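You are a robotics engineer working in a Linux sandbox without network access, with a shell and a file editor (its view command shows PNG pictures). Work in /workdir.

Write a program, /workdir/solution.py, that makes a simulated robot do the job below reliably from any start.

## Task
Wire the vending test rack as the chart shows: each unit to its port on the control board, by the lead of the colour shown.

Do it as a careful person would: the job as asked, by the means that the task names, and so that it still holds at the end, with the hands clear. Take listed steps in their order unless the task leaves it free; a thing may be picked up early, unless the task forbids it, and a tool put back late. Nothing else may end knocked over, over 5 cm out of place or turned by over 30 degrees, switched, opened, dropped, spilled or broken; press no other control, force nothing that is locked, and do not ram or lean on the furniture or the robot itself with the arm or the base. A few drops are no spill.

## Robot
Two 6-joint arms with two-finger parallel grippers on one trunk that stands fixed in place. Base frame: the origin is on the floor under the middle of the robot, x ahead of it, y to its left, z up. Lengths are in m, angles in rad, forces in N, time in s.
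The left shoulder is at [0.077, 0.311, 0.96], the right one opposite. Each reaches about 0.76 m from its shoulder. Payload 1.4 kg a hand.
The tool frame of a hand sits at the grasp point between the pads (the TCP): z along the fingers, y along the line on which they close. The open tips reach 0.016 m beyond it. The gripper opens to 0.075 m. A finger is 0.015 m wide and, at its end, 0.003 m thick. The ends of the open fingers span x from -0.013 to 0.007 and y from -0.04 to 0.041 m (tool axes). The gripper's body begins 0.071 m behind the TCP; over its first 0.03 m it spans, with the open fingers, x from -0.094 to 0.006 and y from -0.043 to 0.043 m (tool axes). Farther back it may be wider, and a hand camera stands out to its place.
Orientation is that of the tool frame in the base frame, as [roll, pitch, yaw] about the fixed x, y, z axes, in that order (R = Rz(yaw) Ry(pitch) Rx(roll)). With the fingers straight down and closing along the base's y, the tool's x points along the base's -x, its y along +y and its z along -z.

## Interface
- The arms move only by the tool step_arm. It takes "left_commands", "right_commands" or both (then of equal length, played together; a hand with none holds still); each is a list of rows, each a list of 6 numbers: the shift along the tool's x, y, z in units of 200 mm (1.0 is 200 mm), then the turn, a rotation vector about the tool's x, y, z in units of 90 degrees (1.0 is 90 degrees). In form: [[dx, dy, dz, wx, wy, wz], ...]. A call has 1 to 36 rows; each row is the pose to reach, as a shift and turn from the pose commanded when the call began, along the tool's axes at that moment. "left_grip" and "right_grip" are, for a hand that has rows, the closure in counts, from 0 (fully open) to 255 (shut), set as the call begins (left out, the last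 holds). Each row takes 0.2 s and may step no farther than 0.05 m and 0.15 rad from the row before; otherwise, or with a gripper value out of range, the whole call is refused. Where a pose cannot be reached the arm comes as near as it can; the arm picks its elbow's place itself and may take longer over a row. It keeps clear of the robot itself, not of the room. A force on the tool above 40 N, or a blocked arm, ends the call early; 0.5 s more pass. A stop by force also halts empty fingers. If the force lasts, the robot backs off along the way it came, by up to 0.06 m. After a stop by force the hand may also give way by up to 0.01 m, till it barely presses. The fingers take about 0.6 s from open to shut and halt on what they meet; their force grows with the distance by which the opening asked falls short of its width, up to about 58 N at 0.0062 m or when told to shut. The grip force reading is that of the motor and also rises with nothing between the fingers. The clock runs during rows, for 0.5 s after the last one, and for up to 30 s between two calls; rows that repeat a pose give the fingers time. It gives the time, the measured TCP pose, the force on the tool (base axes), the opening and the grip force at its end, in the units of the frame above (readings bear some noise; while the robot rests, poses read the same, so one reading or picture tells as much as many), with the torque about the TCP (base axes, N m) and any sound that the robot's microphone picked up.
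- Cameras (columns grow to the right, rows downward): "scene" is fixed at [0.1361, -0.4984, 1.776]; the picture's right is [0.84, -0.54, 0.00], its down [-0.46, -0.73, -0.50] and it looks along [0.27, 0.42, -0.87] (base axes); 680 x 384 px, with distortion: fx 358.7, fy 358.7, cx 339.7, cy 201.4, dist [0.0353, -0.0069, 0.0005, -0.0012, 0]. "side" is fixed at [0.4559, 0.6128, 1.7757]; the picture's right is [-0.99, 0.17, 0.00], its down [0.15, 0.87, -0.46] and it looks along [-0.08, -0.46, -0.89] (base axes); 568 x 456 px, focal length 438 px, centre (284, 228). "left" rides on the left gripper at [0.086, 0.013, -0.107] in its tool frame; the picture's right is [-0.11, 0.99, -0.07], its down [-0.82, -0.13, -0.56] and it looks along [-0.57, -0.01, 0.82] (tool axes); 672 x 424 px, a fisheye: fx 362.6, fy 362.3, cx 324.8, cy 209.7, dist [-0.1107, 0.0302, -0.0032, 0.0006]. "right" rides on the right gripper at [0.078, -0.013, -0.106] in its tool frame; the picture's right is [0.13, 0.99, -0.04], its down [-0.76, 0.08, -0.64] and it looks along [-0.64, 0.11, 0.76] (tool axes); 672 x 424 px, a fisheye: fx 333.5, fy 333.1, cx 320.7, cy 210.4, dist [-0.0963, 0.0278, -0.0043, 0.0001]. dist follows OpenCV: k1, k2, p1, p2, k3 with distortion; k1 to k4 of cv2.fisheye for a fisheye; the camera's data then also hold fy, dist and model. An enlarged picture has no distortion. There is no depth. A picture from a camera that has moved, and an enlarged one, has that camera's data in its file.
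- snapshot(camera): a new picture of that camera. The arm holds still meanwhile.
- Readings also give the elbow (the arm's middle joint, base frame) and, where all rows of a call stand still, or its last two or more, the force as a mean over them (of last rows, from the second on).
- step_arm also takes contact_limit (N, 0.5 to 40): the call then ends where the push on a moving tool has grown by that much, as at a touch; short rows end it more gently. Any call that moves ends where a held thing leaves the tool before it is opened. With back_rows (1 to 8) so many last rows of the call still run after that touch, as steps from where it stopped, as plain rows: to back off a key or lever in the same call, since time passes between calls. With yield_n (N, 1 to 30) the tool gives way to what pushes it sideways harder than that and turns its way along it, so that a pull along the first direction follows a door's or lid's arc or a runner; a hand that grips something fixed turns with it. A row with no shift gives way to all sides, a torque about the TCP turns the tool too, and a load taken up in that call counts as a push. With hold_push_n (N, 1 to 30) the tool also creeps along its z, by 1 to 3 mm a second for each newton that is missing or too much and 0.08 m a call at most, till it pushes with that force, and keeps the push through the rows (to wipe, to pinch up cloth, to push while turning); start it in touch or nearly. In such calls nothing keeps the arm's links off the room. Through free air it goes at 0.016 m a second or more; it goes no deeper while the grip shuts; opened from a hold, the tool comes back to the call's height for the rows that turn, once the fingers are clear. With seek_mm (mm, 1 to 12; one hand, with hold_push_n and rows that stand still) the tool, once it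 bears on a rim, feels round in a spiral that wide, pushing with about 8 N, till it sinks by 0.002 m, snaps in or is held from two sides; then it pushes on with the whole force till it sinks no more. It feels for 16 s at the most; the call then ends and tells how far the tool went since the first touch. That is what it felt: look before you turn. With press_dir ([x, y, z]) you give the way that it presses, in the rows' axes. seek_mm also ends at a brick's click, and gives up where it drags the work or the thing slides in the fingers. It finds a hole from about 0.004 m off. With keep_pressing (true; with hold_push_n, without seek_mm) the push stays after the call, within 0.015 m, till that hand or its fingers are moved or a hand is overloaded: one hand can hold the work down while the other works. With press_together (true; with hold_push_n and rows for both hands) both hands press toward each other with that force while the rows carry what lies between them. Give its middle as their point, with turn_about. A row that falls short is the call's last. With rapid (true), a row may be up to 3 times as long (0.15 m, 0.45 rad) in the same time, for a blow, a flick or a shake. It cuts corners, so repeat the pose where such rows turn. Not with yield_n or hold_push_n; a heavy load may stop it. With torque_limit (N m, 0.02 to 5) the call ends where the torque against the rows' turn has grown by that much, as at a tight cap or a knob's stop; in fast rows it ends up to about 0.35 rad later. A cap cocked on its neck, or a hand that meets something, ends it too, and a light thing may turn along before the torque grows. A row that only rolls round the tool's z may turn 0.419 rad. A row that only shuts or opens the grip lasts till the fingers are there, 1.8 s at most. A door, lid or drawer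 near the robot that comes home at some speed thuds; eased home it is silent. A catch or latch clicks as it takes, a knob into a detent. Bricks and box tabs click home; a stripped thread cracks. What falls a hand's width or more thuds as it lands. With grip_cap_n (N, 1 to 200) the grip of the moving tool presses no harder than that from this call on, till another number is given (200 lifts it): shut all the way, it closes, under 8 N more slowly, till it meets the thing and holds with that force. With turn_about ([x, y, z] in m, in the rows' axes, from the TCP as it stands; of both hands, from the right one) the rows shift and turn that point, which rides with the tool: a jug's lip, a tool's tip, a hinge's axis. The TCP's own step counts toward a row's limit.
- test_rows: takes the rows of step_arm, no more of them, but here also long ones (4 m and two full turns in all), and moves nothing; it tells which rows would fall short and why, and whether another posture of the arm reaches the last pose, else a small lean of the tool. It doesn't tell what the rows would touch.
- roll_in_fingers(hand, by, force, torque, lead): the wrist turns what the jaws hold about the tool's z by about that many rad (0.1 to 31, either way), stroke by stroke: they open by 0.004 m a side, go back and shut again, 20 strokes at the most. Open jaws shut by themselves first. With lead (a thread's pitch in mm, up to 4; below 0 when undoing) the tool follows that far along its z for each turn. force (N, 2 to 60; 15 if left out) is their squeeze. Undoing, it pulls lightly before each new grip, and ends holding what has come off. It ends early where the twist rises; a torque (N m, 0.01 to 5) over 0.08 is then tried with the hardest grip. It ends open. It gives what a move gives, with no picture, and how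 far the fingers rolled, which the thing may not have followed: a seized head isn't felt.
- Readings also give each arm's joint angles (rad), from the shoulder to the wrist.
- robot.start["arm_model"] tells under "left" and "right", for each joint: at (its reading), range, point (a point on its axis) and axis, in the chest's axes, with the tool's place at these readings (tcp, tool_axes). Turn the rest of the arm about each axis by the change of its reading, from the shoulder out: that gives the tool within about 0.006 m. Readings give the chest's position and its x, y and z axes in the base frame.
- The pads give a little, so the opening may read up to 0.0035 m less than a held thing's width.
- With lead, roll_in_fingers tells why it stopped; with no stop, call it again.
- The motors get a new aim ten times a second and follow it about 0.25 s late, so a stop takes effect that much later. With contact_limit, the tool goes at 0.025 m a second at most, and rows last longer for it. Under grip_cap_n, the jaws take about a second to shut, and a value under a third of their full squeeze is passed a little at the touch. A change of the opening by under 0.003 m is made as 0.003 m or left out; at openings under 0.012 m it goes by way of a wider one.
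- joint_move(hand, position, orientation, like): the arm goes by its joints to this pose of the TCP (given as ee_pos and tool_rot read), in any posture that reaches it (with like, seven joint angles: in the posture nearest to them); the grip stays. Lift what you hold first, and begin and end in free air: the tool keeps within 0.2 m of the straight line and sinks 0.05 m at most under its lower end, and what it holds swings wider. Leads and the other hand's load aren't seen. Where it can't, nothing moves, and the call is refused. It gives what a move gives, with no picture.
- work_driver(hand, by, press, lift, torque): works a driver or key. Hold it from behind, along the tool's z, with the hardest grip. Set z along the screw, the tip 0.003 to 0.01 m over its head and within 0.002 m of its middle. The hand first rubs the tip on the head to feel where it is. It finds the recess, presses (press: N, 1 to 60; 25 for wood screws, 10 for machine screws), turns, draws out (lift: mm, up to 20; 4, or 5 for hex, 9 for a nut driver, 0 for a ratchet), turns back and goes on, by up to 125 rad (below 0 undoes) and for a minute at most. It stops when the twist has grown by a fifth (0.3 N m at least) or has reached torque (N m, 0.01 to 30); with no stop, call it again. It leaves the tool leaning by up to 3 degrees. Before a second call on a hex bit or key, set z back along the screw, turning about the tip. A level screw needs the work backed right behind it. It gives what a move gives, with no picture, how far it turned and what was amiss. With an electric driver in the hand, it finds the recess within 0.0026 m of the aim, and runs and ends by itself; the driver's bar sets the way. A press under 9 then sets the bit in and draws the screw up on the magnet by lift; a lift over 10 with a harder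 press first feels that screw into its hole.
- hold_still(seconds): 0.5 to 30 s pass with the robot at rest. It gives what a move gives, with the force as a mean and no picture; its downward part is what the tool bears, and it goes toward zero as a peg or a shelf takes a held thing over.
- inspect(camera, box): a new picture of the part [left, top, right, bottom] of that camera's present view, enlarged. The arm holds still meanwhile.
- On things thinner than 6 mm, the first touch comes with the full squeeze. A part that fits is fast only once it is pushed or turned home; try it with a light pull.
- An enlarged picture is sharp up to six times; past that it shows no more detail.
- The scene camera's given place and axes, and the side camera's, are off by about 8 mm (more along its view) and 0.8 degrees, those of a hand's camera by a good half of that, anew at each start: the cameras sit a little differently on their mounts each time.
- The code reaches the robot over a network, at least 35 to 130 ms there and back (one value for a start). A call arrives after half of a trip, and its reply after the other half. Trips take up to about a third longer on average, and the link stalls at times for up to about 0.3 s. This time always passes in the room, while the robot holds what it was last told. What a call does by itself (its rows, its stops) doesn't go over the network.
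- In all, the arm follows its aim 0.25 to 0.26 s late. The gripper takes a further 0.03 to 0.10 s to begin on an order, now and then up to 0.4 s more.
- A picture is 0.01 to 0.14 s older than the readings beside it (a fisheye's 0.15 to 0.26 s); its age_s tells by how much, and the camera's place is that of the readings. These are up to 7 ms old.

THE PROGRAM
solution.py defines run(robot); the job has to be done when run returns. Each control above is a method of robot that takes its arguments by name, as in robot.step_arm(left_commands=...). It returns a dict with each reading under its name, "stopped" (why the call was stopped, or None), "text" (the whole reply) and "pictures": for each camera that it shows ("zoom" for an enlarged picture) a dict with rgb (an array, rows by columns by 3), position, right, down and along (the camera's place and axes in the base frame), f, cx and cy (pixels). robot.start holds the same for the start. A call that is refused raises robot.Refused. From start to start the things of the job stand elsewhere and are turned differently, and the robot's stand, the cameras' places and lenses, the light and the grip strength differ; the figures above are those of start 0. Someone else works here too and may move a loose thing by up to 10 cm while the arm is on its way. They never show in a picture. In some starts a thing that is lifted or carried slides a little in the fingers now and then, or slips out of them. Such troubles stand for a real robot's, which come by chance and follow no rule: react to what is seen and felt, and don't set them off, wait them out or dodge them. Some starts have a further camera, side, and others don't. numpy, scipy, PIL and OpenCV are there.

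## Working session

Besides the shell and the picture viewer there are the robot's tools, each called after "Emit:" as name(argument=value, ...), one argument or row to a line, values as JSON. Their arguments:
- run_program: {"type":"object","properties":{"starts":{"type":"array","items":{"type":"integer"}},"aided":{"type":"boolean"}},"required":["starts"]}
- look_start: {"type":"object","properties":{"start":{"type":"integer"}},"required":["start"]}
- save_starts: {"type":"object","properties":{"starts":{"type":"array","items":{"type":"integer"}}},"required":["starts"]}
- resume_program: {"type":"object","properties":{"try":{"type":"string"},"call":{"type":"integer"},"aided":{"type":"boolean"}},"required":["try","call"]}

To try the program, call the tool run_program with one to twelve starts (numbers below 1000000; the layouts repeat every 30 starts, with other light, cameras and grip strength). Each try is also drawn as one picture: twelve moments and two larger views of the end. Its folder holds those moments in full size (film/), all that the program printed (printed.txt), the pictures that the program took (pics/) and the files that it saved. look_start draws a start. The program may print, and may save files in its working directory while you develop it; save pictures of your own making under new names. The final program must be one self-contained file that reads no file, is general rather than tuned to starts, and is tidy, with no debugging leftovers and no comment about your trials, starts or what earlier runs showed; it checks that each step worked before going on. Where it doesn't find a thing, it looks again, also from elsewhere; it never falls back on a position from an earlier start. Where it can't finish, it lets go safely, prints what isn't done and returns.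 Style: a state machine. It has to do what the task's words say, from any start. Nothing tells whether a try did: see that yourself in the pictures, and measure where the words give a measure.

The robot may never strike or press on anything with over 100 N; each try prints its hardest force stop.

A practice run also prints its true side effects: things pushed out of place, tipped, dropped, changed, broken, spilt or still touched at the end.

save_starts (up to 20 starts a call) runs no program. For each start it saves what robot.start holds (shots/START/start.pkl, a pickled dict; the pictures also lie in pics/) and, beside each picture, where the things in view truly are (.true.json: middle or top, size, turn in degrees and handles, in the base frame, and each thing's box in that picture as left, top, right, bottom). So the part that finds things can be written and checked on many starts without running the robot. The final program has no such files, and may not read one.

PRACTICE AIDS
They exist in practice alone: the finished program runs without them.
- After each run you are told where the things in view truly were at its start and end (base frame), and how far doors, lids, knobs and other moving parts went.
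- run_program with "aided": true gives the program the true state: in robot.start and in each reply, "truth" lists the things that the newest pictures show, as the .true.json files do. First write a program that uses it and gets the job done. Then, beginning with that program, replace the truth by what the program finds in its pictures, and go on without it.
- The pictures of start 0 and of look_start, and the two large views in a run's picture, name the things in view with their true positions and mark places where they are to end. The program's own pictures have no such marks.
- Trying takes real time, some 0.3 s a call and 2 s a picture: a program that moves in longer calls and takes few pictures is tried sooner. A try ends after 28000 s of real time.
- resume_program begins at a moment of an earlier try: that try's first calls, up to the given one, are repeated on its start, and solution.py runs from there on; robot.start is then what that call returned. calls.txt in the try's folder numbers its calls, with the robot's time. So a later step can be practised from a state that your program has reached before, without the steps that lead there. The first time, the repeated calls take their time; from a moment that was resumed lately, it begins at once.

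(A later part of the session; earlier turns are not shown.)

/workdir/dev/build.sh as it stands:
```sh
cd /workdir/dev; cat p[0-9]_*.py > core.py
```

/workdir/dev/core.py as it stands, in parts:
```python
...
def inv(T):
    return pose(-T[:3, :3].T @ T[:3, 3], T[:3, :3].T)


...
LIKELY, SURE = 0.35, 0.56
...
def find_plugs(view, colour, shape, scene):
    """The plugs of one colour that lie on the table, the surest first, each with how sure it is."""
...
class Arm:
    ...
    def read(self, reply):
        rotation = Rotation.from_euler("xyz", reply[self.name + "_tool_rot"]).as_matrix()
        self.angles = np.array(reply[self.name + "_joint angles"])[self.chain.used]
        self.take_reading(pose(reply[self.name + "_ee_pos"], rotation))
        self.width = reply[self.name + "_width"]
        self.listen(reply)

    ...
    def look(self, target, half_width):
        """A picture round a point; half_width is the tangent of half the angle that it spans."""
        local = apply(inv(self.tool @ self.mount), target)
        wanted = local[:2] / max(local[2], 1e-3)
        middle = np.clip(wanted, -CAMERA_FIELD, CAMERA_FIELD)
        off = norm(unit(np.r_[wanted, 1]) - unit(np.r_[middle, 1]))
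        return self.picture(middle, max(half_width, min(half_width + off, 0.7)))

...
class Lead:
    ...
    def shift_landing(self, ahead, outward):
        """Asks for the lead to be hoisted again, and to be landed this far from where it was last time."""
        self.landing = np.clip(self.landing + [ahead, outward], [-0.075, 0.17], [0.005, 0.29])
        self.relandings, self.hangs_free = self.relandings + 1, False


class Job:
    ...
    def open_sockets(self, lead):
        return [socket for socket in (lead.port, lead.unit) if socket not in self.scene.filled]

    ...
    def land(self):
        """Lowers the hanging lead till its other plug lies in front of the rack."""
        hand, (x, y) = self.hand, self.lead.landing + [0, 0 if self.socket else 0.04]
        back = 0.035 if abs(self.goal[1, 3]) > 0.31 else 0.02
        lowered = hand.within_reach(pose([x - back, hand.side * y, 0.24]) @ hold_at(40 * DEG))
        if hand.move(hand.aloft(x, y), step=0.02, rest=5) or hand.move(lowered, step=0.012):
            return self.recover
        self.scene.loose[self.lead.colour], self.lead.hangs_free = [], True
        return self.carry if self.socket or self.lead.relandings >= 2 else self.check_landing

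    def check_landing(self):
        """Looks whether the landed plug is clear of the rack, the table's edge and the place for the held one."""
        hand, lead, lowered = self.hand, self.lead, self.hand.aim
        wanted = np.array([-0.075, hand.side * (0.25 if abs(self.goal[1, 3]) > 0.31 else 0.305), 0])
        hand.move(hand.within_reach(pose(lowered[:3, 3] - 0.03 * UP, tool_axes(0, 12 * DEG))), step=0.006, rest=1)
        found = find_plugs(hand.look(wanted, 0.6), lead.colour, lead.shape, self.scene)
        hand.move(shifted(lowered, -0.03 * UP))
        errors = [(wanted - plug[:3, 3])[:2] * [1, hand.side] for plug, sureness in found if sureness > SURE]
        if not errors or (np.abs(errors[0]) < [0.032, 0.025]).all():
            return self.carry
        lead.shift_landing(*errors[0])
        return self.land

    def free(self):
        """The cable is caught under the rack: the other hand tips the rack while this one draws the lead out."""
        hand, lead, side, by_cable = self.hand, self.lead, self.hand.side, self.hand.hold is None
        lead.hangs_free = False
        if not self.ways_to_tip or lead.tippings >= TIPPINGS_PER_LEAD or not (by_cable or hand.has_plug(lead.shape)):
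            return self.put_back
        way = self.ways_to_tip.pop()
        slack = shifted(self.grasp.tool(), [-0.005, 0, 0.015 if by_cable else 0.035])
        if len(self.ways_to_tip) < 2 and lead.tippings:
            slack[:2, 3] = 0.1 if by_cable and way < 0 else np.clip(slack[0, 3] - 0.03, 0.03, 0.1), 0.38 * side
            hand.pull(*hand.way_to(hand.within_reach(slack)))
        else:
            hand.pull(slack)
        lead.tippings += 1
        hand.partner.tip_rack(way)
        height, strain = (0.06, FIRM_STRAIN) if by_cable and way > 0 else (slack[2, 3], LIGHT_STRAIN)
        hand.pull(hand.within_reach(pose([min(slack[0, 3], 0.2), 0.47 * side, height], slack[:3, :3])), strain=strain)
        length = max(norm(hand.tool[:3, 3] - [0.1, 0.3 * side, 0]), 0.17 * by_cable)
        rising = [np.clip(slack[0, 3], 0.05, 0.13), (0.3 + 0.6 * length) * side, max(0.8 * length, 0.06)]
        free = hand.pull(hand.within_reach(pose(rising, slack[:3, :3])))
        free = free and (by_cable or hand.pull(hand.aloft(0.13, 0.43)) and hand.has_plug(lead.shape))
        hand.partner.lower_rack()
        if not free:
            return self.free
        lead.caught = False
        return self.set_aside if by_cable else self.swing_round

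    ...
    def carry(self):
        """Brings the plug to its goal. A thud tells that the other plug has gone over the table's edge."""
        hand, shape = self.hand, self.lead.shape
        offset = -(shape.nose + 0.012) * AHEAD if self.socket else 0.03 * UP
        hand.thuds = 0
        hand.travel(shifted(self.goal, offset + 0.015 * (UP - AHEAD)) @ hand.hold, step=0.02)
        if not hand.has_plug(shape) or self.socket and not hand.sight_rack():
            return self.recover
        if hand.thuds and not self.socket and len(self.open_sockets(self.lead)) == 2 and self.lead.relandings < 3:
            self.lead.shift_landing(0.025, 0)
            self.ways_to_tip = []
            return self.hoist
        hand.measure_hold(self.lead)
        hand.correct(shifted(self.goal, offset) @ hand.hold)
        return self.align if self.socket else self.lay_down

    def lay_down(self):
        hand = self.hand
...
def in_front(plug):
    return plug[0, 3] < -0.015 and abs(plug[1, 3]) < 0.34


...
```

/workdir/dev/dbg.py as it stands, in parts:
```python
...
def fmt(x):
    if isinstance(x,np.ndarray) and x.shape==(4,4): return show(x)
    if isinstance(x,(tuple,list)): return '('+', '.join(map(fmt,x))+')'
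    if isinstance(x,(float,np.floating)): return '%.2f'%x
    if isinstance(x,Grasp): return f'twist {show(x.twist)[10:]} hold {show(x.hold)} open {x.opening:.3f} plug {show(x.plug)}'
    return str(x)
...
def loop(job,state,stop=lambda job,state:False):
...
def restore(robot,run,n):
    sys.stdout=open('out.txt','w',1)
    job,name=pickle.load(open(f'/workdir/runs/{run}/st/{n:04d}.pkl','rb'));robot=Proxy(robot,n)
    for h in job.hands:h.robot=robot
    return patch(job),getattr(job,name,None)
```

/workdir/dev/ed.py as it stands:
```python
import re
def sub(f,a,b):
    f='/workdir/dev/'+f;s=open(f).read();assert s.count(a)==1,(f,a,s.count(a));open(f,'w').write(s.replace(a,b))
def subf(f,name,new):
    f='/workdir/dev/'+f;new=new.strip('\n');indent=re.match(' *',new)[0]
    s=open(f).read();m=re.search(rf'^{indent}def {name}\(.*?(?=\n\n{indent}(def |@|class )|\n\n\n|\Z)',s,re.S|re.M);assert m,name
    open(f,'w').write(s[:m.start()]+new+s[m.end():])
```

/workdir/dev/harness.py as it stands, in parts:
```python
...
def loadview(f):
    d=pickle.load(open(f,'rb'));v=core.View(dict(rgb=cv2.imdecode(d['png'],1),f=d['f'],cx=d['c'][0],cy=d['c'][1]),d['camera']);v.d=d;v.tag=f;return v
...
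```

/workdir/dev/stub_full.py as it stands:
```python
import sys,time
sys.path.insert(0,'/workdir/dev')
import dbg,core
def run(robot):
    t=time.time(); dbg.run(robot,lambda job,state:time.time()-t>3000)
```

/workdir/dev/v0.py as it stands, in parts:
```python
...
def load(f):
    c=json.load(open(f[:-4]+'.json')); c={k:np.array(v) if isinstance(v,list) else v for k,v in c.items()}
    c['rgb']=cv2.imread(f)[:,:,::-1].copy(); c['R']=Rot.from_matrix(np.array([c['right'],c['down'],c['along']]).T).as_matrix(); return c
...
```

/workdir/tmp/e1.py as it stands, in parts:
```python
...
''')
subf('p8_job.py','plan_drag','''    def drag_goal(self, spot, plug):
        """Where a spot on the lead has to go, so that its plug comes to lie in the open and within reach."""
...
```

```bash
cd /workdir && cat > tmp/fl.py <<'E'
import sys,glob
sys.path.insert(0,'/workdir/dev')
from dbg import *
for run,st in (('077_start1','076_start1/st/0238.pkl'),('078_start38','076_start38/st/0292.pkl')):
    job,_=pickle.load(open('runs/'+st,'rb'))
    for f in sorted(glob.glob(f'runs/{run}/v/*'))[2::3]:
        v=loadview(f);held=v.d['tool']@inv(job.hand.hold)
        print(f,fmt(held),fmt(find_plugs(v,job.lead.colour,job.lead.shape,job.scene)))
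E
python tmp/fl.py; grep -h -A3 "CHECK_LANDING" runs/076_*/out.txt | cut -c1-330
```

```text
runs/077_start1/v/0247_l_tr.pkl [-69.1 316.5  38.6] rpy[ 0.1  0.  14. ] (([-56.2 239.    7.8] rpy[ 0.4 -0.1 16.6], 0.93), ([ 60.2 337.8   7.5] rpy[  7.3   1.9 -66.9], 0.57), ([  3.1 325.3   8.9] rpy[  -2.8   -2.9 -118.4], 0.37))
runs/077_start1/v/0256_l_tr.pkl [-70.9 315.1  38.7] rpy[ 0.  -0.  14.1] (([-67.  224.1   7.9] rpy[0.7 0.  9.1], 0.93), ([ 58.2 336.2   8. ] rpy[  5.3   0.9 -71. ], 0.55), ([  4.8 329.9   8.1] rpy[ 1.7  4.9 23.8], 0.48))
runs/077_start1/v/0265_l_tr.pkl [-69.7 314.5  38.1] rpy[ 0.2 -0.2 13.6] (([-64.7 239.1   8. ] rpy[ 0.8  0.1 16. ], 0.94), ([ 61.8 334.9   7.1] rpy[  6.1   1.4 -71.1], 0.52), ([ 10.1 328.4   6.4] rpy[ 2.8  3.6 21.5], 0.43))
runs/078_start38/v/0301_l_tr.pkl [-70.1 315.5  37.8] rpy[ 0.4 -0.1 14. ] (([-24.9 221.5   8.7] rpy[-0.1 -0.3 16.7], 0.81), ([ 49.2 344.9   7.6] rpy[ 12.3   1.2 -64.4], 0.47), ([ -3.3 328.4   8. ] rpy[   0.7    0.6 -114.2], 0.47))
runs/078_start38/v/0310_l_tr.pkl [-70.7 315.8  38.4] rpy[ 0.1  0.1 14.2] (([-26.7 206.4   9.5] rpy[0.7 0.9 6.5], 0.88), ([ 49.9 345.4   7.6] rpy[  8.9   2.8 -66.6], 0.51), ([ -0.7 334.5   7.5] rpy[-0.8  5.6  8.9], 0.46))
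runs/078_start38/v/0319_l_tr.pkl [-70.8 314.3  38.5] rpy[ 0.1 -0.1 13.6] (([-25.9 214.    9.1] rpy[ 0.7  0.8 17. ], 0.90), ([ 48.9 343.2   8.2] rpy[ 12.    2.2 -63.4], 0.58), ([  1.9 333.2   7.1] rpy[-0.9  4.7  9.1], 0.50))
[240] t=263 rt=395 CHECK_LANDING yellow None 
      landed (([-117.   292.9   11.1] rpy[ 89.5  10.6 -14.4], 0.93)) TRUE ([-114.9  291.9   13. ] rpy[   0.  -16. -111.], [-60.3 281.  205. ] rpy[ -0. -28.   0.])
[243] t=266 rt=402 LAND yellow None 
[245] t=275 rt=418 CHECK_LANDING yellow None 
      landed (([-94.1 246.3  12.4] rpy[ 90.2  18.9 -18.9], 0.96)) TRUE ([-91.6 243.1  13. ] rpy[   0.  -16. -114.], [-34.8 236.1 207. ] rpy[ -0. -28.  -1.])
[248] t=278 rt=425 CARRY yellow None 
      measure_hold True w 0.017 [-10.3  -0.5  11.8] rpy[ 179.5   39.6 -179. ]
--
[656] t=759 rt=1572 CHECK_LANDING white None 
      landed (([-115.6 -319.6   12.8] rpy[  -0.5   12.7 -141.6], 0.42), ([ 173.8 -292.8    6.9] rpy[-0.2 -0.4 61. ], 0.40)) TRUE ([ -48. -280.  208.] rpy[   0.  -18. -145.], [ -88. -297.    8.] rpy[ 0.  0. 44.])
[659] t=763 rt=1582 CARRY white None 
      measure_hold True w 0.0125 [-8.7 -0.3 12.1] rpy[179.8  29.2 179.4]
--
[294] t=357 rt=571 CHECK_LANDING yellow None 
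      landed (([-79.7 240.6   7.7] rpy[-15.3  14.   38.2], 0.54), ([-122.5  218.6    6.9] rpy[-13.2   1.4  31.5], 0.40)) TRUE ([-63.9 280.1 205. ] rpy[ -0. -28.   0.], [-80.3 242.8  12. ] rpy[  0. -16. -53.])
[297] t=361 rt=581 CARRY yellow None 
      measure_hold True w 0.0169 [-9.9  0.4 12.6] rpy[-179.3   39.9 -179.2]
--
[478] t=586 rt=1104 CHECK_LANDING white None 
      landed (([ -73.9 -259.8    8.1] rpy[  0.5   3.3 -24.6], 0.99), ([-128.8 -231.8    5.7] rpy[ -1.1  -1.  156.8], 0.46)) TRUE ([ -73.5 -260.2    7. ] rpy[  0.   0. -26.], [ -65.1 -280.1  208. ] rpy[  0. -28.  -5.])
[481] t=590 rt=1114 CARRY white None 
      measure_hold True w 0.0124 [-12.   -0.1  10.8] rpy[-179.8   39.6 -179.6]
--
[299] t=336 rt=530 CHECK_LANDING yellow None 
      landed (([-91.4 246.9   6. ] rpy[-13.4   4.7  29.8], 0.67)) TRUE ([-63.9 280.1 205. ] rpy[ -0. -35.   0.], [-92.3 247.6  12. ] rpy[  0. -17. -64.])
[302] t=340 rt=540 CARRY yellow None 
      measure_hold True w 0.0169 [-12.8  -0.6  12.6] rpy[-179.5   47.4 -179.6]
--
[501] t=565 rt=1077 CHECK_LANDING white None 
      landed (([ -75.8 -253.2    7.1] rpy[  0.2   1.5 -19.4], 0.67)) TRUE ([ -76.6 -253.2    7. ] rpy[  0.  -2. -14.], [ -67.1 -280.1  207. ] rpy[ -0. -29.   0.])
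[504] t=569 rt=1088 CARRY white None 
      measure_hold True w 0.0129 [-11.3  -0.2  11.8] rpy[179.9  40.2 179.6]
```

```bash
cd /workdir && for r in 076_start1 076_start38 076_start68 076_start362; do echo == $r; grep -E "^\[" runs/$r/out.txt | grep -vE "ALIGN|ENTER|PUSH|CHOOSE|LOCATE|CHECK " | sed -E 's/ rt=[0-9]+//' | cut -c1-170 | awk '{printf "%s | ", $0} /PLAN /{printf "\n"}'; echo; done
```

```text
== 076_start1
[0] t=0 CALIBRATE None None  | [30] t=36 STUDY_CHART None None  | [32] t=39 SURVEY None None  | [49] t=65 PLAN blue None ([-70.  144.3   7. ] rpy[0. 0. 6.], [-62.5  74.    7. ] rpy[0. 0. 6.]) | 
[49] t=65 PICK blue KEYPAD  | [56] t=73 CARRY blue KEYPAD  | [72] t=86 BACK_OUT blue KEYPAD  | [101] t=113 PLAN blue KEYPAD ([ -9.9 177.2  46. ] rpy[ 0. -1.  1.], [-57.3  79.8   7. ] rpy[  0.   0. -29.]) | 
[101] t=113 PICK blue A  | [109] t=122 CARRY blue A  | [138] t=152 PLAN green A ([-60.9 -80.2   7. ] rpy[0. 0. 3.], [ -57.3 -149.3    7. ] rpy[0. 0. 3.]) | 
[138] t=152 PICK green E  | [145] t=161 CARRY green E  | [173] t=186 PLAN green E ([-12.  -56.9  46. ] rpy[ 0.  0. -1.], [ -52.1 -145.5    7. ] rpy[  0.   0. -24.]) | 
[173] t=186 PICK green BILLS  | [180] t=195 CARRY green BILLS  | [214] t=229 PLAN yellow BILLS ([133.  371.3   7. ] rpy[ 0.  0. 24.], [160.8 307.3   7. ] rpy[ 0.  0. 24.]) | 
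[214] t=229 PICK yellow None  | [221] t=238 HOIST yellow None  | [237] t=254 SWING_ROUND yellow None  | [238] t=256 LAND yellow None  | [240] t=263 CHECK_LANDING yellow None  | [243] t=266 LAND yellow None  | [245] t=275 CHECK_LANDING yellow None  | [248] t=278 CARRY yellow None  | [251] t=283 LAY_DOWN yellow None  | [258] t=292 PLAN yellow None ([-64.  316.2   8. ] rpy[-0. -4. 14.], [-67.4 219.2   7. ] rpy[ 0.  0. 10.]) | 
[258] t=292 PICK yellow B  | [265] t=300 CARRY yellow B  | [293] t=328 PLAN yellow B ([-53.7 297.8   8. ] rpy[ 0. -4. 69.], [-10.7  66.2  46. ] rpy[-0. -1.  0.]) | 
[293] t=328 PICK yellow COINS  | [300] t=338 CARRY yellow COINS  | [331] t=372 PLAN white COINS ([ 212.  -261.8    8. ] rpy[0. 0. 3.], [ 215.5 -332.     8. ] rpy[0. 0. 3.]) | 
[331] t=372 PLAN_DRAG white None  | [341] t=385 DRAG white None ([ 212.  -261.8    8. ] rpy[0. 0. 3.], [ 215.5 -332.     8. ] rpy[0. 0. 3.]) | [353] t=400 SET_ASIDE white None  | [360] t=410 PLAN white None ([ 212.  -261.8    8. ] rpy[0. 0. 3.], [ 124.2 -452.9    8. ] rpy[  0.   0. -29.]) | 
[360] t=410 PICK white None  | [367] t=420 HOIST white None  | [373] t=426 FREE white None  | [408] t=467 FREE white None  | [408] t=467 PUT_BACK white None ([ 212.  -261.8    8. ] rpy[0. 0. 3.], [ 102.1 -400.1  147. ] rpy[  0.  -1. -14.]) | [420] t=483 PLAN_DRAG white None  | [430] t=497 DRAG white None ([ 212.  -260.8    8. ] rpy[0. 0. 3.], [ 128.2 -455.    13. ] rpy[  0. -30. -16.]) | [441] t=510 SET_ASIDE white None  | [448] t=519 PLAN_DRAG white None  | [458] t=531 DRAG white None ([ 212.  -260.8    8. ] rpy[0. 0. 3.], [ 139.4 -449.4   11. ] rpy[ -0. -17. -10.]) | [466] t=542 FREE white None  | [500] t=583 SET_ASIDE white None  | [530] t=613 PLAN white None ([  97.3 -393.9    8. ] rpy[   0.   -2. -130.], [  -9.4 -469.2 -267.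 ] rpy[  0. -58. -51.]) | 
[530] t=613 PICK white None  | [537] t=623 HOIST white None  | [552] t=637 FREE white None  | [602] t=692 FREE white None  | [653] t=750 SWING_ROUND white None  | [654] t=753 LAND white None  | [656] t=759 CHECK_LANDING white None  | [659] t=763 CARRY white None  | [662] t=767 LAY_DOWN white None  | [669] t=776 PLAN white None ([ -72. -239.    8.] rpy[  0.   0. -29.], [ -95. -289.    9.] rpy[-0. -8. 42.]) | 
[670] t=779 PICK white C  | [677] t=789 CARRY white C  | [709] t=825 PLAN white C ([-14.  25.  45.] rpy[0. 0. 0.], [ -97. -262.    8.] rpy[  0.  -3. -33.]) | 
[709] t=825 PICK white DISPLAY  | [717] t=835 CARRY white DISPLAY  | [743] t=859 PLAN red DISPLAY ([ 263. -471.    7.] rpy[ 0.  0. 35.], [ 304. -528.    7.] rpy[ 0.  0. 35.]) | 
[743] t=859 PLAN_DRAG red None  | [753] t=872 DRAG red None ([ 263. -471.    7.] rpy[ 0.  0. 35.], [ 304. -528.    7.] rpy[ 0.  0. 35.]) | [767] t=905 SET_ASIDE red None  | [774] t=915 PLAN red None ([ 263. -470.    8.] rpy[ 0.  0. 35.], [ 304. -528.    8.] rpy[ 0. -1. 35.]) | 
[774] t=915 PLAN_DRAG red None  | [784] t=928 DRAG red None ([ 263. -470.    8.] rpy[ 0.  0. 35.], [ 304. -528.    8.] rpy[ 0. -1. 35.]) | [798] t=960 SET_ASIDE red None  | [805] t=970 PLAN red None ([ 265. -469.    8.] rpy[ 0.  0. 36.], [ 304. -528.    8.] rpy[ 0. -1. 35.]) | 
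[805] t=970 PLAN_DRAG red None  | [815] t=984 DRAG red None ([ 265. -469.    8.] rpy[ 0.  0. 36.], [ 304. -528.    8.] rpy[ 0. -1. 35.]) | [829] t=1016 SET_ASIDE red None  | [836] t=1025 PLAN red None ([ 265. -469.    8.] rpy[ 0.  0. 36.], [ 304. -528.    8.] rpy[ 0. -1. 35.]) | 
[836] t=1025 PLAN_DRAG red None  | [846] t=1039 DRAG red None ([ 265. -469.    8.] rpy[ 0.  0. 36.], [ 304. -528.    8.] rpy[ 0. -1. 35.]) | [860] t=1070 SET_ASIDE red None  | [867] t=1080 PLAN red None ([ 270. -467.    8.] rpy[ 0.  0. 36.], [ 304. -528.    8.] rpy[ 0. -1. 35.]) | 
[867] t=1080 PLAN_DRAG red None  | [877] t=1094 DRAG red None ([ 270. -467.    8.] rpy[ 0.  0. 36.], [ 304. -528.    8.] rpy[ 0. -1. 35.]) | [891] t=1126 SET_ASIDE red None  | [898] t=1136 PLAN red None ([ 270. -467.    8.] rpy[ 0.  0. 36.], [ 304. -528.    8.] rpy[ 0. -1. 35.]) | 
[898] t=1136 PLAN_DRAG red None  | [908] t=1149 DRAG red None ([ 270. -467.    8.] rpy[ 0.  0. 36.], [ 304. -528.    8.] rpy[ 0. -1. 35.]) | [924] t=1183 SET_ASIDE red None  | [931] t=1193 PLAN red None ([ 270. -467.    8.] rpy[ 0.  0. 36.], [ 304. -528.    8.] rpy[ 0. -1. 35.]) | 
[931] t=1193 PLAN_DRAG red None  | [941] t=1206 DRAG red None ([ 270. -467.    8.] rpy[ 0.  0. 36.], [ 304. -528.    8.] rpy[ 0. -1. 35.]) | [955] t=1240 SET_ASIDE red None  | [962] t=1250 PLAN red None ([ 270. -467.    8.] rpy[ 0.  0. 36.], [ 304. -528.    8.] rpy[ 0. -1. 35.]) | 
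[962] t=1250 PLAN_DRAG red None  | [972] t=1263 DRAG red None ([ 270. -467.    8.] rpy[ 0.  0. 36.], [ 304. -528.    8.] rpy[ 0. -1. 35.]) | [988] t=1298 SET_ASIDE red None  | [995] t=1307 PLAN red None ([ 270. -467.    8.] rpy[ 0.  0. 36.], [ 304. -528.    8.] rpy[ 0. -1. 35.]) | 
[995] t=1307 PLAN_DRAG red None  | [1005] t=1321 DRAG red None ([ 270. -467.    8.] rpy[ 0.  0. 36.], [ 304. -528.    8.] rpy[ 0. -1. 35.]) | [1019] t=1356 SET_ASIDE red None  | [1026] t=1365 PLAN red None ([ 270. -467.    8.] rpy[ 0.  0. 36.], [ 304. -528.    8.] rpy[ 0. -1. 35.]) | 
[1026] t=1365 PLAN_DRAG red None  | [1036] t=1379 DRAG red None ([ 270. -467.    8.] rpy[ 0.  0. 36.], [ 304. -528.    8.] rpy[ 0. -1. 35.]) | [1052] t=1412 SET_ASIDE red None  | [1059] t=1422 PLAN red None ([ 279. -463.    8.] rpy[ 0.  0. 37.], [ 304. -528.    8.] rpy[ 0. -1. 35.]) | 
[1059] t=1422 PLAN_DRAG red None  | [1069] t=1435 DRAG red None ([ 279. -463.    8.] rpy[ 0.  0. 37.], [ 304. -528.    8.] rpy[ 0. -1. 35.]) | [1084] t=1469 SET_ASIDE red None  | [1091] t=1479 PLAN red None ([ 279. -463.    8.] rpy[ 0.  0. 37.], [ 304. -528.    8.] rpy[ 0. -1. 35.]) | 
[1091] t=1479 PLAN_DRAG red None  | [1101] t=1493 DRAG red None ([ 279. -463.    8.] rpy[ 0.  0. 37.], [ 304. -528.    8.] rpy[ 0. -1. 35.]) | [1115] t=1525 SET_ASIDE red None  | [1122] t=1535 PLAN red None ([ 279. -463.    8.] rpy[ 0.  0. 37.], [ 304. -528.    8.] rpy[ 0. -1. 35.]) | 
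[1122] t=1535 PLAN_DRAG red None  | [1132] t=1548 DRAG red None ([ 279. -463.    8.] rpy[ 0.  0. 37.], [ 304. -528.    8.] rpy[ 0. -1. 35.]) | [1146] t=1582 SET_ASIDE red None  | [1153] t=1592 PLAN red None ([ 279. -463.    8.] rpy[ 0.  0. 37.], [ 304. -528.    8.] rpy[ 0. -1. 35.]) | 
[1153] t=1592 PLAN_DRAG red None  | [1163] t=1605 DRAG red None ([ 279. -463.    8.] rpy[ 0.  0. 37.], [ 304. -528.    8.] rpy[ 0. -1. 35.]) | [1179] t=1638 SET_ASIDE red None  | [1186] t=1649 PLAN red None ([ 279. -463.    8.] rpy[ 0.  0. 37.], [ 304. -528.    8.] rpy[ 0. -1. 35.]) | 
[1186] t=1649 PLAN_DRAG red None  | [1196] t=1662 DRAG red None ([ 279. -463.    8.] rpy[ 0.  0. 37.], [ 304. -528.    8.] rpy[ 0. -1. 35.]) | [1210] t=1696 SET_ASIDE red None  | [1217] t=1706 PLAN red None ([ 279. -463.    8.] rpy[ 0.  0. 37.], [ 304. -528.    8.] rpy[ 0. -1. 35.]) | 
[1217] t=1706 PLAN_DRAG red None  | [1227] t=1719 DRAG red None ([ 279. -463.    8.] rpy[ 0.  0. 37.], [ 304. -528.    8.] rpy[ 0. -1. 35.]) | [1242] t=1750 SET_ASIDE red None  | [1249] t=1760 PLAN red None ([ 279. -463.    8.] rpy[ 0.  0. 37.], [ 304. -528.    8.] rpy[ 0. -1. 35.]) | 
[1249] t=1760 PLAN_DRAG red None  | [1259] t=1773 DRAG red None ([ 279. -463.    8.] rpy[ 0.  0. 37.], [ 304. -528.    8.] rpy[ 0. -1. 35.]) | [1273] t=1804 SET_ASIDE red None  | [1280] t=1814 PLAN red None ([ 279. -463.    8.] rpy[ 0.  0. 37.], [ 304. -528.    8.] rpy[ 0. -1. 35.]) | 
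[1280] t=1814 PLAN_DRAG red None  | [1290] t=1827 DRAG red None ([ 279. -463.    8.] rpy[ 0.  0. 37.], [ 304. -528.    8.] rpy[ 0. -1. 35.]) | [1304] t=1858 SET_ASIDE red None  | [1311] t=1868 PLAN red None ([ 281. -462.    8.] rpy[ 0.  0. 37.], [ 304. -528.    8.] rpy[ 0. -1. 35.]) | 
[1311] t=1868 PLAN_DRAG red None  | [1321] t=1881 DRAG red None ([ 281. -462.    8.] rpy[ 0.  0. 37.], [ 304. -528.    8.] rpy[ 0. -1. 35.]) | [1336] t=1912 SET_ASIDE red None  | 
== 076_start38
[0] t=0 CALIBRATE None None  | [30] t=37 STUDY_CHART None None  | [32] t=40 SURVEY None None  | [49] t=67 PLAN blue None ([-49.2 125.3   7. ] rpy[0. 0. 0.], [-49.   55.3   7. ] rpy[0. 0. 0.]) | 
[49] t=67 PICK blue KEYPAD  | [56] t=75 CARRY blue KEYPAD  | [85] t=104 PLAN blue KEYPAD ([-11.1 177.   45. ] rpy[0. 0. 0.], [-46.1  62.3   7. ] rpy[  0.   0. -31.]) | 
[85] t=104 PICK blue A  | [92] t=113 CARRY blue A  | [123] t=147 PLAN green A ([ -43.2 -105.6    7. ] rpy[0. 0. 0.], [ -42.9 -175.6    7. ] rpy[0. 0. 0.]) | 
[123] t=147 PICK green E  | [130] t=155 CARRY green E  | [157] t=182 PLAN green E ([-12.  -57.1  45. ] rpy[ 0.  0. -1.], [ -40.1 -169.6    7. ] rpy[  0.   0. -28.]) | 
[157] t=182 PICK green BILLS  | [166] t=193 CARRY green BILLS  | [196] t=227 PLAN yellow BILLS ([244.6 313.4   7. ] rpy[  0.   0. -20.], [220.7 248.    7. ] rpy[  0.   0. -20.]) | 
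[196] t=227 PLAN_DRAG yellow None  | [206] t=240 DRAG yellow None ([244.6 313.4   7. ] rpy[  0.   0. -20.], [220.7 248.    7. ] rpy[  0.   0. -20.]) | [219] t=257 SET_ASIDE yellow None  | [226] t=267 PLAN yellow None ([154.2 390.9   7. ] rpy[  0.   0. -15.], [220.7 248.    7. ] rpy[  0.   0. -20.]) | 
[226] t=267 PICK yellow None  | [235] t=280 HOIST yellow None  | [243] t=289 FREE yellow None  | [291] t=348 SWING_ROUND yellow None  | [292] t=350 LAND yellow None  | [294] t=357 CHECK_LANDING yellow None  | [297] t=361 CARRY yellow None  | [300] t=365 LAY_DOWN yellow None  | [307] t=374 PLAN yellow None ([-74.4 310.9  10. ] rpy[  0. -13.  -6.], [-22.9 224.8   7. ] rpy[ 0.  0. 28.]) | 
[307] t=374 PICK yellow B  | [316] t=385 CARRY yellow B  | [347] t=420 PLAN yellow B ([-99.3 245.4   9. ] rpy[  0. -11.   2.], [-11.2  65.9  45. ] rpy[ 0.  0. -1.]) | 
[347] t=420 PICK yellow COINS  | [354] t=429 CARRY yellow COINS  | [384] t=463 PLAN white COINS ([ 239.2 -241.7    7. ] rpy[0. 0. 4.], [ 244.5 -311.7    7. ] rpy[0. 0. 4.]) | 
[384] t=463 PLAN_DRAG white None  | [394] t=476 DRAG white None ([ 239.2 -241.7    7. ] rpy[0. 0. 4.], [ 244.5 -311.7    7. ] rpy[0. 0. 4.]) | [407] t=493 SET_ASIDE white None  | [414] t=503 PLAN white None ([ 239.2 -241.7    7. ] rpy[0. 0. 4.], [ 125.7 -380.7    7. ] rpy[0. 0. 5.]) | 
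[414] t=503 PICK white None  | [421] t=514 HOIST white None  | [428] t=521 FREE white None  | [475] t=577 SWING_ROUND white None  | [476] t=580 LAND white None  | [478] t=586 CHECK_LANDING white None  | [481] t=590 CARRY white None  | [484] t=595 LAY_DOWN white None  | [491] t=604 PLAN white None ([ -66.4 -267.1    7. ] rpy[  0.   0. -49.], [ -81.6 -313.3   10. ] rpy[  0. -14.   9.]) | 
[492] t=607 PICK white C  | [494] t=612 PLAN_DRAG white C  | [504] t=626 DRAG white C ([ -66.4 -267.1    7. ] rpy[  0.   0. -49.], [ -81.6 -313.3   10. ] rpy[  0. -14.   9.]) | [515] t=641 SET_ASIDE white C  | [523] t=654 PLAN white C ([ -77.2 -275.3    7. ] rpy[  0.   0. -29.], [-107.5 -318.8    7. ] rpy[ 0.  0. 28.]) | 
[524] t=658 PICK white C  | [533] t=671 CARRY white C  | [563] t=708 PLAN white C ([-13.4  24.9  45. ] rpy[0. 0. 0.], [-128.1 -224.1    9. ] rpy[  0.  -7. -37.]) | 
[563] t=708 PICK white DISPLAY  | [570] t=717 CARRY white DISPLAY  | [600] t=747 PLAN red DISPLAY ([ 202.3 -473.4    7. ] rpy[ 0.  0. 16.], [ 221.5 -541.1    7. ] rpy[ 0.  0. 16.]) | 
[600] t=747 PLAN_DRAG red None  | [610] t=762 DRAG red None ([ 202.3 -473.4    7. ] rpy[ 0.  0. 16.], [ 221.5 -541.1    7. ] rpy[ 0.  0. 16.]) | [622] t=777 SET_ASIDE red None  | [629] t=788 PLAN red None ([  99.4 -422.2    7. ] rpy[ 0.  0. 35.], [ 197.5 -542.5    7. ] rpy[0. 0. 4.]) | 
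[629] t=788 PICK red D  | [636] t=797 HOIST red D  | [652] t=813 SWING_ROUND red D  | [653] t=816 LAND red D  | [655] t=823 CARRY red D  | [686] t=856 PLAN red D ([-13.7 -16.1  45. ] rpy[0. 0. 0.], [ -83.6 -251.4    7. ] rpy[  0.   0. -47.]) | 
[686] t=856 PICK red MOTOR  | [693] t=865 CARRY red MOTOR  | [748] t=917 FINISH red COINS  | 
== 076_start68
[0] t=0 CALIBRATE None None  | [30] t=36 STUDY_CHART None None  | [32] t=39 SURVEY None None  | [49] t=65 PLAN blue None ([-49.2 125.3   7. ] rpy[0. 0. 0.], [-49.   55.3   7. ] rpy[0. 0. 0.]) | 
[49] t=65 PICK blue KEYPAD  | [56] t=73 CARRY blue KEYPAD  | [84] t=98 PLAN blue KEYPAD ([-12.1 176.9  45. ] rpy[0. 1. 0.], [-46.1  61.3   7. ] rpy[  0.   0. -31.]) | 
[84] t=98 PICK blue A  | [91] t=106 CARRY blue A  | [122] t=137 PLAN green A ([ -43.2 -105.6    7. ] rpy[0. 0. 0.], [ -42.9 -175.6    7. ] rpy[0. 0. 0.]) | 
[122] t=137 PICK green E  | [129] t=145 CARRY green E  | [160] t=173 PLAN green E ([-11.  -57.1  45. ] rpy[0. 0. 0.], [ -40.1 -169.6    7. ] rpy[  0.   0. -28.]) | 
[160] t=173 PICK green BILLS  | [169] t=183 CARRY green BILLS  | [199] t=215 PLAN yellow BILLS ([244.6 313.4   7. ] rpy[  0.   0. -20.], [220.7 248.    7. ] rpy[  0.   0. -20.]) | 
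[199] t=215 PLAN_DRAG yellow None  | [209] t=228 DRAG yellow None ([244.6 313.4   7. ] rpy[  0.   0. -20.], [220.7 248.    7. ] rpy[  0.   0. -20.]) | [223] t=245 SET_ASIDE yellow None  | [230] t=254 PLAN yellow None ([173.8 416.2   7. ] rpy[0. 0. 4.], [220.7 248.    7. ] rpy[  0.   0. -20.]) | 
[230] t=254 PICK yellow None  | [239] t=267 HOIST yellow None  | [247] t=273 FREE yellow None  | [296] t=327 SWING_ROUND yellow None  | [297] t=330 LAND yellow None  | [299] t=336 CHECK_LANDING yellow None  | [302] t=340 CARRY yellow None  | [305] t=344 LAY_DOWN yellow None  | [314] t=354 PLAN yellow None ([-69.5 314.    9. ] rpy[ 0. -9. -7.], [-31.9 223.6   7. ] rpy[ 0.  0. 20.]) | 
[314] t=354 PICK yellow B  | [323] t=364 CARRY yellow B  | [355] t=396 PLAN yellow B ([-80.  282.8  10. ] rpy[ -0. -14.  24.], [-12.2  65.9  46. ] rpy[-0. -1.  0.]) | 
[355] t=396 PICK yellow COINS  | [362] t=405 CARRY yellow COINS  | [378] t=417 BACK_OUT yellow COINS  | [405] t=444 PLAN white COINS ([ 238.2 -241.8    7. ] rpy[0. 0. 4.], [ 243.5 -311.7    7. ] rpy[0. 0. 4.]) | 
[405] t=444 PLAN_DRAG white None  | [415] t=456 DRAG white None ([ 238.2 -241.8    7. ] rpy[0. 0. 4.], [ 243.5 -311.7    7. ] rpy[0. 0. 4.]) | [429] t=477 SET_ASIDE white None  | [436] t=487 PLAN white None ([ 239.2 -241.7    7. ] rpy[0. 0. 4.], [ 133.4 -366.6    7. ] rpy[ 0.  0. 11.]) | 
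[436] t=487 PICK white None  | [444] t=497 HOIST white None  | [451] t=503 FREE white None  | [498] t=556 SWING_ROUND white None  | [499] t=559 LAND white None  | [501] t=565 CHECK_LANDING white None  | [504] t=569 CARRY white None  | [507] t=573 LAY_DOWN white None  | [514] t=582 PLAN white None ([ -21.5 -258.3    7. ] rpy[  0.   0. -42.], [ -82.6 -313.4    9. ] rpy[ 0. -8.  6.]) | 
[514] t=582 PICK white C  | [523] t=592 CARRY white C  | [554] t=624 PLAN white C ([-13.4  24.9  45. ] rpy[0. 0. 0.], [-105.9 -233.8    8. ] rpy[  0.  -6. -33.]) | 
[554] t=624 PICK white DISPLAY  | [561] t=632 CARRY white DISPLAY  | [589] t=658 PLAN red DISPLAY ([ 201.3 -473.4    7. ] rpy[ 0.  0. 16.], [ 220.5 -541.1    7. ] rpy[ 0.  0. 16.]) | 
[589] t=658 PLAN_DRAG red None  | [599] t=672 DRAG red None ([ 201.3 -473.4    7. ] rpy[ 0.  0. 16.], [ 220.5 -541.1    7. ] rpy[ 0.  0. 16.]) | [612] t=686 SET_ASIDE red None  | [619] t=696 PLAN red None ([  89.2 -412.4    7. ] rpy[ 0.  0. 37.], [ 171.4 -536.     7. ] rpy[0. 0. 0.]) | 
[619] t=696 PICK red D  | [627] t=705 HOIST red D  | [643] t=720 SWING_ROUND red D  | [644] t=722 LAND red D  | [646] t=729 CARRY red D  | [678] t=761 PLAN red D ([-13.7 -16.1  45. ] rpy[0. 0. 0.], [ -84.5 -261.4    7. ] rpy[  0.   0. -51.]) | 
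[678] t=761 PICK red MOTOR  | [685] t=770 CARRY red MOTOR  | [741] t=818 FINISH red COINS  | 
== 076_start362
[0] t=0 CALIBRATE None None  | [30] t=35 STUDY_CHART None None  | [32] t=38 SURVEY None None  | [49] t=64 PLAN blue None ([-65.4 130.3   7. ] rpy[ 0.  0. -4.], [-70.5  60.7   7. ] rpy[ 0.  0. -4.]) | 
[49] t=64 PICK blue KEYPAD  | [56] t=72 CARRY blue KEYPAD  | [87] t=101 PLAN blue KEYPAD ([-12.5 177.1  45. ] rpy[0. 0. 0.], [-64.9  66.1   7. ] rpy[  0.   0. -37.]) | 
[87] t=101 PICK blue A  | [95] t=110 CARRY blue A  | [124] t=139 PLAN green A ([ -69.7 -122.7    7. ] rpy[0. 0. 2.], [ -67.8 -192.7    7. ] rpy[0. 0. 2.]) | 
[124] t=139 PICK green E  | [131] t=147 CARRY green E  | [160] t=174 PLAN green E ([-12.1 -57.5  45. ] rpy[-0.  1. -0.], [ -62.5 -183.3    7. ] rpy[  0.   0. -40.]) | 
[160] t=174 PICK green BILLS  | [167] t=183 CARRY green BILLS  | [199] t=215 PLAN yellow BILLS ([236.3 403.    7. ] rpy[  0.   0. -14.], [220.  335.7   7. ] rpy[  0.   0. -14.]) | 
[199] t=215 PLAN_DRAG yellow None  | [209] t=228 DRAG yellow None ([236.3 403.    7. ] rpy[  0.   0. -14.], [220.  335.7   7. ] rpy[  0.   0. -14.]) | [221] t=243 SET_ASIDE yellow None  | [228] t=252 PLAN yellow None ([227.  407.3   7. ] rpy[  0.   0. -38.], [132.3 370.6   7. ] rpy[  0.   0. -42.]) | 
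[228] t=252 PICK yellow B  | [235] t=261 HOIST yellow B  | [251] t=277 SWING_ROUND yellow B  | [252] t=280 LAND yellow B  | [254] t=287 CARRY yellow B  | [283] t=316 PLAN yellow B ([-96.8 250.4   7. ] rpy[ 0.  0. 52.], [-11.7  65.9  45. ] rpy[0. 0. 0.]) | 
[283] t=316 PICK yellow COINS  | [290] t=325 CARRY yellow COINS  | [320] t=358 PLAN white COINS ([  93.4 -348.8    7. ] rpy[ 0.  0. 13.], [  83.8 -397.6    8. ] rpy[ 0. -2. 21.]) | 
[320] t=358 PICK white C  | [327] t=366 HOIST white C  | [343] t=382 SWING_ROUND white C  | [344] t=384 LAND white C  | [346] t=391 CARRY white C  | [377] t=422 PLAN white C ([-13.9  24.6  45. ] rpy[0. 0. 0.], [ -51.6 -223.6    7. ] rpy[  0.   0. -49.]) | 
[377] t=422 PICK white DISPLAY  | [384] t=431 CARRY white DISPLAY  | [415] t=460 PLAN red DISPLAY ([ 128.7 -451.6    7. ] rpy[  0.   0. -35.], [ 129.3 -503.7    7. ] rpy[  0.   0. -23.]) | 
[415] t=460 PICK red D  | [422] t=468 HOIST red D  | [438] t=484 SWING_ROUND red D  | [439] t=486 LAND red D  | [441] t=494 CARRY red D  | [472] t=523 PLAN red D ([-14.  -16.5  45. ] rpy[0. 0. 0.], [ -77.  -248.5    7. ] rpy[  0.   0. -46.]) | 
[472] t=523 PICK red MOTOR  | [479] t=532 CARRY red MOTOR  | [533] t=578 FINISH red COINS  | 
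```

```bash
cd /workdir/dev && cat > /tmp/e.py <<'E'
from ed import *
sub('p8_job.py','''        return self.carry if self.socket or self.lead.relandings >= 2 else self.check_landing
''','''        return self.carry
''')
s=open('p8_job.py').read()
a=s.index('    def check_landing(self):');b=s.index('    def free(self):')
s=s[:a]+s[b:]
s=s.replace('''        return self.align if self.socket else self.lay_down

''','''        return self.align if self.socket else self.check_landing

    def check_landing(self):
        """A lead whose other plug has come down against the rack, or where the held one is to go, is landed anew."""
        hand, lead = self.hand, self.lead
        if self.scene.loose[lead.colour] or len(self.open_sockets(lead)) < 2 or lead.relandings >= 2:
            return self.lay_down
        wanted = np.array([-0.07, hand.side * (0.24 if abs(self.goal[1, 3]) > 0.31 else 0.31), 0])
        for plug, sureness in find_plugs(hand.look(wanted, 0.7), lead.colour, lead.shape, self.scene):
            if sureness > SURE and in_front(plug) and (plug[0, 3] > -0.032 or abs((plug - self.goal)[1, 3]) < 0.035):
                lead.shift_landing(*np.clip(wanted - plug[:3, 3], -0.04, 0.04)[:2] * [1, hand.side])
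                return self.land
        return self.lay_down

''')
open('p8_job.py','w').write(s)
E
PYTHONPATH=. python /tmp/e.py && cd .. && sh dev/build.sh && awk 'length>120' dev/core.py
cat > solution.py <<'E'
import sys,time
sys.path.insert(0,'/workdir/dev')
import dbg,core
def run(robot):
    t=time.time()
    job,state=dbg.restore(robot,'076_start1',739)
    dbg.loop(job,state,lambda job,state:time.time()-t>1200 or len(job.scene.filled)==10)
E
ls runs/076_start1/st | tr '\n' ' ' | cut -c1-900; rm -rf runs/076_*/v
```

```text
0000.pkl 0030.pkl 0032.pkl 0045.pkl 0049.pkl 0056.pkl 0060.pkl 0065.pkl 0072.pkl 0073.pkl 0080.pkl 0084.pkl 0094.pkl 0097.pkl 0101.pkl 0109.pkl 0113.pkl 0118.pkl 0122.pkl 0130.pkl 0133.pkl 0134.pkl 0138.pkl 0145.pkl 0149.pkl 0154.pkl 0158.pkl 0166.pkl 0169.pkl 0173.pkl 0180.pkl 0184.pkl 0193.pkl 0197.pkl 0205.pkl 0208.pkl 0209.pkl 0214.pkl 0221.pkl 0237.pkl 0238.pkl 0240.pkl 0243.pkl 0245.pkl 0248.pkl 0251.pkl 0254.pkl 0258.pkl 0265.pkl 0269.pkl 0274.pkl 0278.pkl 0286.pkl 0289.pkl 0293.pkl 0300.pkl 0304.pkl 0311.pkl 0315.pkl 0323.pkl 0326.pkl 0327.pkl 0331.pkl 0341.pkl 0353.pkl 0356.pkl 0360.pkl 0367.pkl 0373.pkl 0408.pkl 0416.pkl 0420.pkl 0430.pkl 0441.pkl 0444.pkl 0448.pkl 0458.pkl 0466.pkl 0500.pkl 0507.pkl 0530.pkl 0537.pkl 0552.pkl 0602.pkl 0653.pkl 0654.pkl 0656.pkl 0659.pkl 0662.pkl 0665.pkl 0669.pkl 0670.pkl 0677.pkl 0681.pkl 0688.pkl 0692.pkl 0701.pkl 0704.pkl 0705.pkl 0709.pkl 
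```

```bash
cd /workdir && cp dev/stub_full.py solution.py && cp dev/core.py dev/core_079.py && cat tmp/s.sh
```

```text
python3 /workdir/tmp/sum.py "$@" | grep -vE "^    [a-z]+@[0-9]+:( l-*PHk?cL)? lPH?caeuR\([A-Z]+,1[0-9]\) lPcaeuR\([A-Z]+,1[0-9]\)(R{10}<finish>)?$" | sed -e "s/'B', 'BILLS', 'C', 'COINS', 'D', 'DISPLAY', 'E', 'KEYPAD', 'MOTOR'\]/OK/" -e 's/ FINISH.*S\b//' | sed -E 's/-{6,}/~/g'
```

Emit:
run_program(
  starts=[1,112,382,82],
  aided=true,
)

```text
start 1: the program ran to its end; ended at 917 s after 768 calls; force stops 0; side effects: none; picture: runs/079_start1/film.png
truly, at the start (base frame, m): yellow lead middle [0.605, 0.386, 0.741]; yellow plug middle [0.684, 0.422, 0.745], turned -64.0 degrees; yellow plug middle [0.714, 0.359, 0.745], turned -64.0 degrees; blue lead middle [0.413, 0.141, 0.741]; blue plug middle [0.488, 0.188, 0.745], turned -82.0 degrees; blue plug middle [0.498, 0.118, 0.745], turned -82.0 degrees; green lead middle [0.427, -0.077, 0.741]; green plug middle [0.505, -0.036, 0.745], turned -85.0 degrees; green plug middle [0.511, -0.105, 0.745], turned -85.0 degrees; white lead middle [0.681, -0.253, 0.741]; white plug middle [0.785, -0.208, 0.745], turned -85.0 degrees; white plug middle [0.791, -0.278, 0.745], turned -85.0 degrees; red lead middle [0.76, -0.512, 0.731]; red plug middle [0.835, -0.422, 0.745], turned -55.0 degrees; red plug middle [0.876, -0.479, 0.745], turned -55.0 degrees
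truly, at the end (base frame, m): yellow lead middle [0.465, 0.224, 0.767]; yellow plug middle [0.544, 0.312, 0.783], turned -86.0 degrees; yellow plug middle [0.55, 0.112, 0.783], turned -90.0 degrees; blue lead middle [0.469, 0.186, 0.768]; blue plug middle [0.547, 0.223, 0.783], turned -89.0 degrees; blue plug middle [0.549, 0.153, 0.783], turned -89.0 degrees; green lead middle [0.475, -0.049, 0.773]; green plug middle [0.554, -0.011, 0.783], turned -88.0 degrees; green plug middle [0.556, -0.081, 0.783], turned -88.0 degrees; white lead middle [0.466, -0.046, 0.76]; white plug middle [0.55, 0.071, 0.783], turned -87.0 degrees; white plug middle [0.557, -0.162, 0.783], turned -88.0 degrees; red lead middle [0.464, -0.104, 0.76]; red plug middle [0.551, 0.03, 0.783], turned -88.0 degrees; red plug middle [0.559, -0.234, 0.784], turned -88.0 degrees

start 112: the program ran to its end; ended at 684 s after 570 calls; force stops 0; side effects: none; picture: runs/079_start112/film.png
truly, at the start (base frame, m): yellow lead middle [0.624, 0.243, 0.742]; yellow plug middle [0.683, 0.241, 0.747], turned -68.0 degrees; yellow plug middle [0.71, 0.176, 0.747], turned -68.0 degrees; blue lead middle [0.358, 0.069, 0.743]; blue plug middle [0.445, 0.088, 0.747], turned -101.0 degrees; blue plug middle [0.432, 0.02, 0.747], turned -101.0 degrees; green lead middle [0.337, -0.135, 0.743]; green plug middle [0.422, -0.109, 0.747], turned -96.0 degrees; green plug middle [0.414, -0.179, 0.747], turned -96.0 degrees; white lead middle [0.523, -0.426, 0.742]; white plug middle [0.624, -0.367, 0.747], turned -93.0 degrees; white plug middle [0.62, -0.437, 0.747], turned -93.0 degrees; red lead middle [0.588, -0.512, 0.742]; red plug middle [0.708, -0.526, 0.747], turned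 -114.0 degrees; red plug middle [0.68, -0.59, 0.747], turned -114.0 degrees
truly, at the end (base frame, m): yellow lead middle [0.411, 0.121, 0.766]; yellow plug middle [0.494, 0.2, 0.784], turned -92.0 degrees; yellow plug middle [0.484, 0.0, 0.784], turned -94.0 degrees; blue lead middle [0.409, 0.08, 0.767]; blue plug middle [0.49, 0.111, 0.784], turned -93.0 degrees; blue plug middle [0.486, 0.041, 0.784], turned -93.0 degrees; green lead middle [0.396, -0.154, 0.774]; green plug middle [0.478, -0.123, 0.784], turned -93.0 degrees; green plug middle [0.475, -0.193, 0.784], turned -93.0 degrees; white lead middle [0.391, -0.165, 0.763]; white plug middle [0.48, -0.042, 0.784], turned -92.0 degrees; white plug middle [0.467, -0.274, 0.784], turned -94.0 degrees; red lead middle [0.379, -0.21, 0.763]; red plug middle [0.478, -0.083, 0.785], turned -92.0 degrees; red plug middle [0.465, -0.346, 0.784], turned -93.0 degrees

start 382: the program ran to its end; ended at 607 s after 548 calls; force stops 0; side effects: none; picture: runs/079_start382/film.png
truly, at the start (base frame, m): yellow lead middle [0.624, 0.243, 0.739]; yellow plug middle [0.683, 0.241, 0.743], turned -68.0 degrees; yellow plug middle [0.71, 0.176, 0.743], turned -68.0 degrees; blue lead middle [0.358, 0.069, 0.739]; blue plug middle [0.445, 0.088, 0.743], turned -101.0 degrees; blue plug middle [0.432, 0.02, 0.743], turned -101.0 degrees; green lead middle [0.337, -0.135, 0.739]; green plug middle [0.422, -0.109, 0.743], turned -96.0 degrees; green plug middle [0.414, -0.179, 0.743], turned -96.0 degrees; white lead middle [0.523, -0.426, 0.739]; white plug middle [0.624, -0.367, 0.743], turned -93.0 degrees; white plug middle [0.62, -0.437, 0.743], turned -93.0 degrees; red lead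 middle [0.588, -0.512, 0.739]; red plug middle [0.708, -0.526, 0.743], turned -114.0 degrees; red plug middle [0.68, -0.59, 0.743], turned -114.0 degrees
truly, at the end (base frame, m): yellow lead middle [0.41, 0.12, 0.763]; yellow plug middle [0.493, 0.2, 0.781], turned -91.0 degrees; yellow plug middle [0.484, 0.0, 0.781], turned -93.0 degrees; blue lead middle [0.408, 0.079, 0.764]; blue plug middle [0.489, 0.11, 0.781], turned -92.0 degrees; blue plug middle [0.485, 0.04, 0.781], turned -92.0 degrees; green lead middle [0.396, -0.154, 0.771]; green plug middle [0.478, -0.123, 0.781], turned -93.0 degrees; green plug middle [0.474, -0.193, 0.781], turned -93.0 degrees; white lead middle [0.391, -0.165, 0.76]; white plug middle [0.48, -0.042, 0.781], turned -92.0 degrees; white plug middle [0.468, -0.274, 0.781], turned -94.0 degrees; red lead middle [0.379, -0.209, 0.76]; red plug middle [0.478, -0.083, 0.781], turned -92.0 degrees; red plug middle [0.464, -0.346, 0.782], turned -92.0 degrees

start 82: the program ran to its end; ended at 691 s after 587 calls; force stops 0; side effects: none; picture: runs/079_start82/film.png
truly, at the start (base frame, m): yellow lead middle [0.624, 0.243, 0.75]; yellow plug middle [0.683, 0.241, 0.755], turned -68.0 degrees; yellow plug middle [0.71, 0.176, 0.755], turned -68.0 degrees; blue lead middle [0.358, 0.069, 0.751]; blue plug middle [0.445, 0.088, 0.755], turned -101.0 degrees; blue plug middle [0.432, 0.02, 0.755], turned -101.0 degrees; green lead middle [0.337, -0.135, 0.751]; green plug middle [0.422, -0.109, 0.755], turned -96.0 degrees; green plug middle [0.414, -0.179, 0.755], turned -96.0 degrees; white lead middle [0.523, -0.426, 0.75]; white plug middle [0.624, -0.367, 0.755], turned -93.0 degrees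; white plug middle [0.62, -0.437, 0.755], turned -93.0 degrees; red lead middle [0.588, -0.512, 0.75]; red plug middle [0.708, -0.526, 0.755], turned -114.0 degrees; red plug middle [0.68, -0.59, 0.755], turned -114.0 degrees
truly, at the end (base frame, m): yellow lead middle [0.41, 0.12, 0.774]; yellow plug middle [0.494, 0.2, 0.792], turned -91.0 degrees; yellow plug middle [0.484, 0.0, 0.792], turned -94.0 degrees; blue lead middle [0.409, 0.08, 0.775]; blue plug middle [0.489, 0.111, 0.792], turned -93.0 degrees; blue plug middle [0.486, 0.041, 0.792], turned -93.0 degrees; green lead middle [0.395, -0.154, 0.782]; green plug middle [0.478, -0.123, 0.792], turned -93.0 degrees; green plug middle [0.474, -0.193, 0.792], turned -93.0 degrees; white lead middle [0.391, -0.166, 0.771]; white plug middle [0.48, -0.042, 0.792], turned -92.0 degrees; white plug middle [0.469, -0.274, 0.792], turned -94.0 degrees; red lead middle [0.38, -0.209, 0.77]; red plug middle [0.479, -0.083, 0.793], turned -92.0 degrees; red plug middle [0.465, -0.346, 0.793], turned -93.0 degrees
/workdir/dev/dbg.py:7: UserWarning: Gimbal lock detected. Setting third angle to zero since it is not possible to uniquely determine all angles.
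  if isinstance(x,(tuple,list)): return '('+', '.join(map(fmt,x))+')'
```

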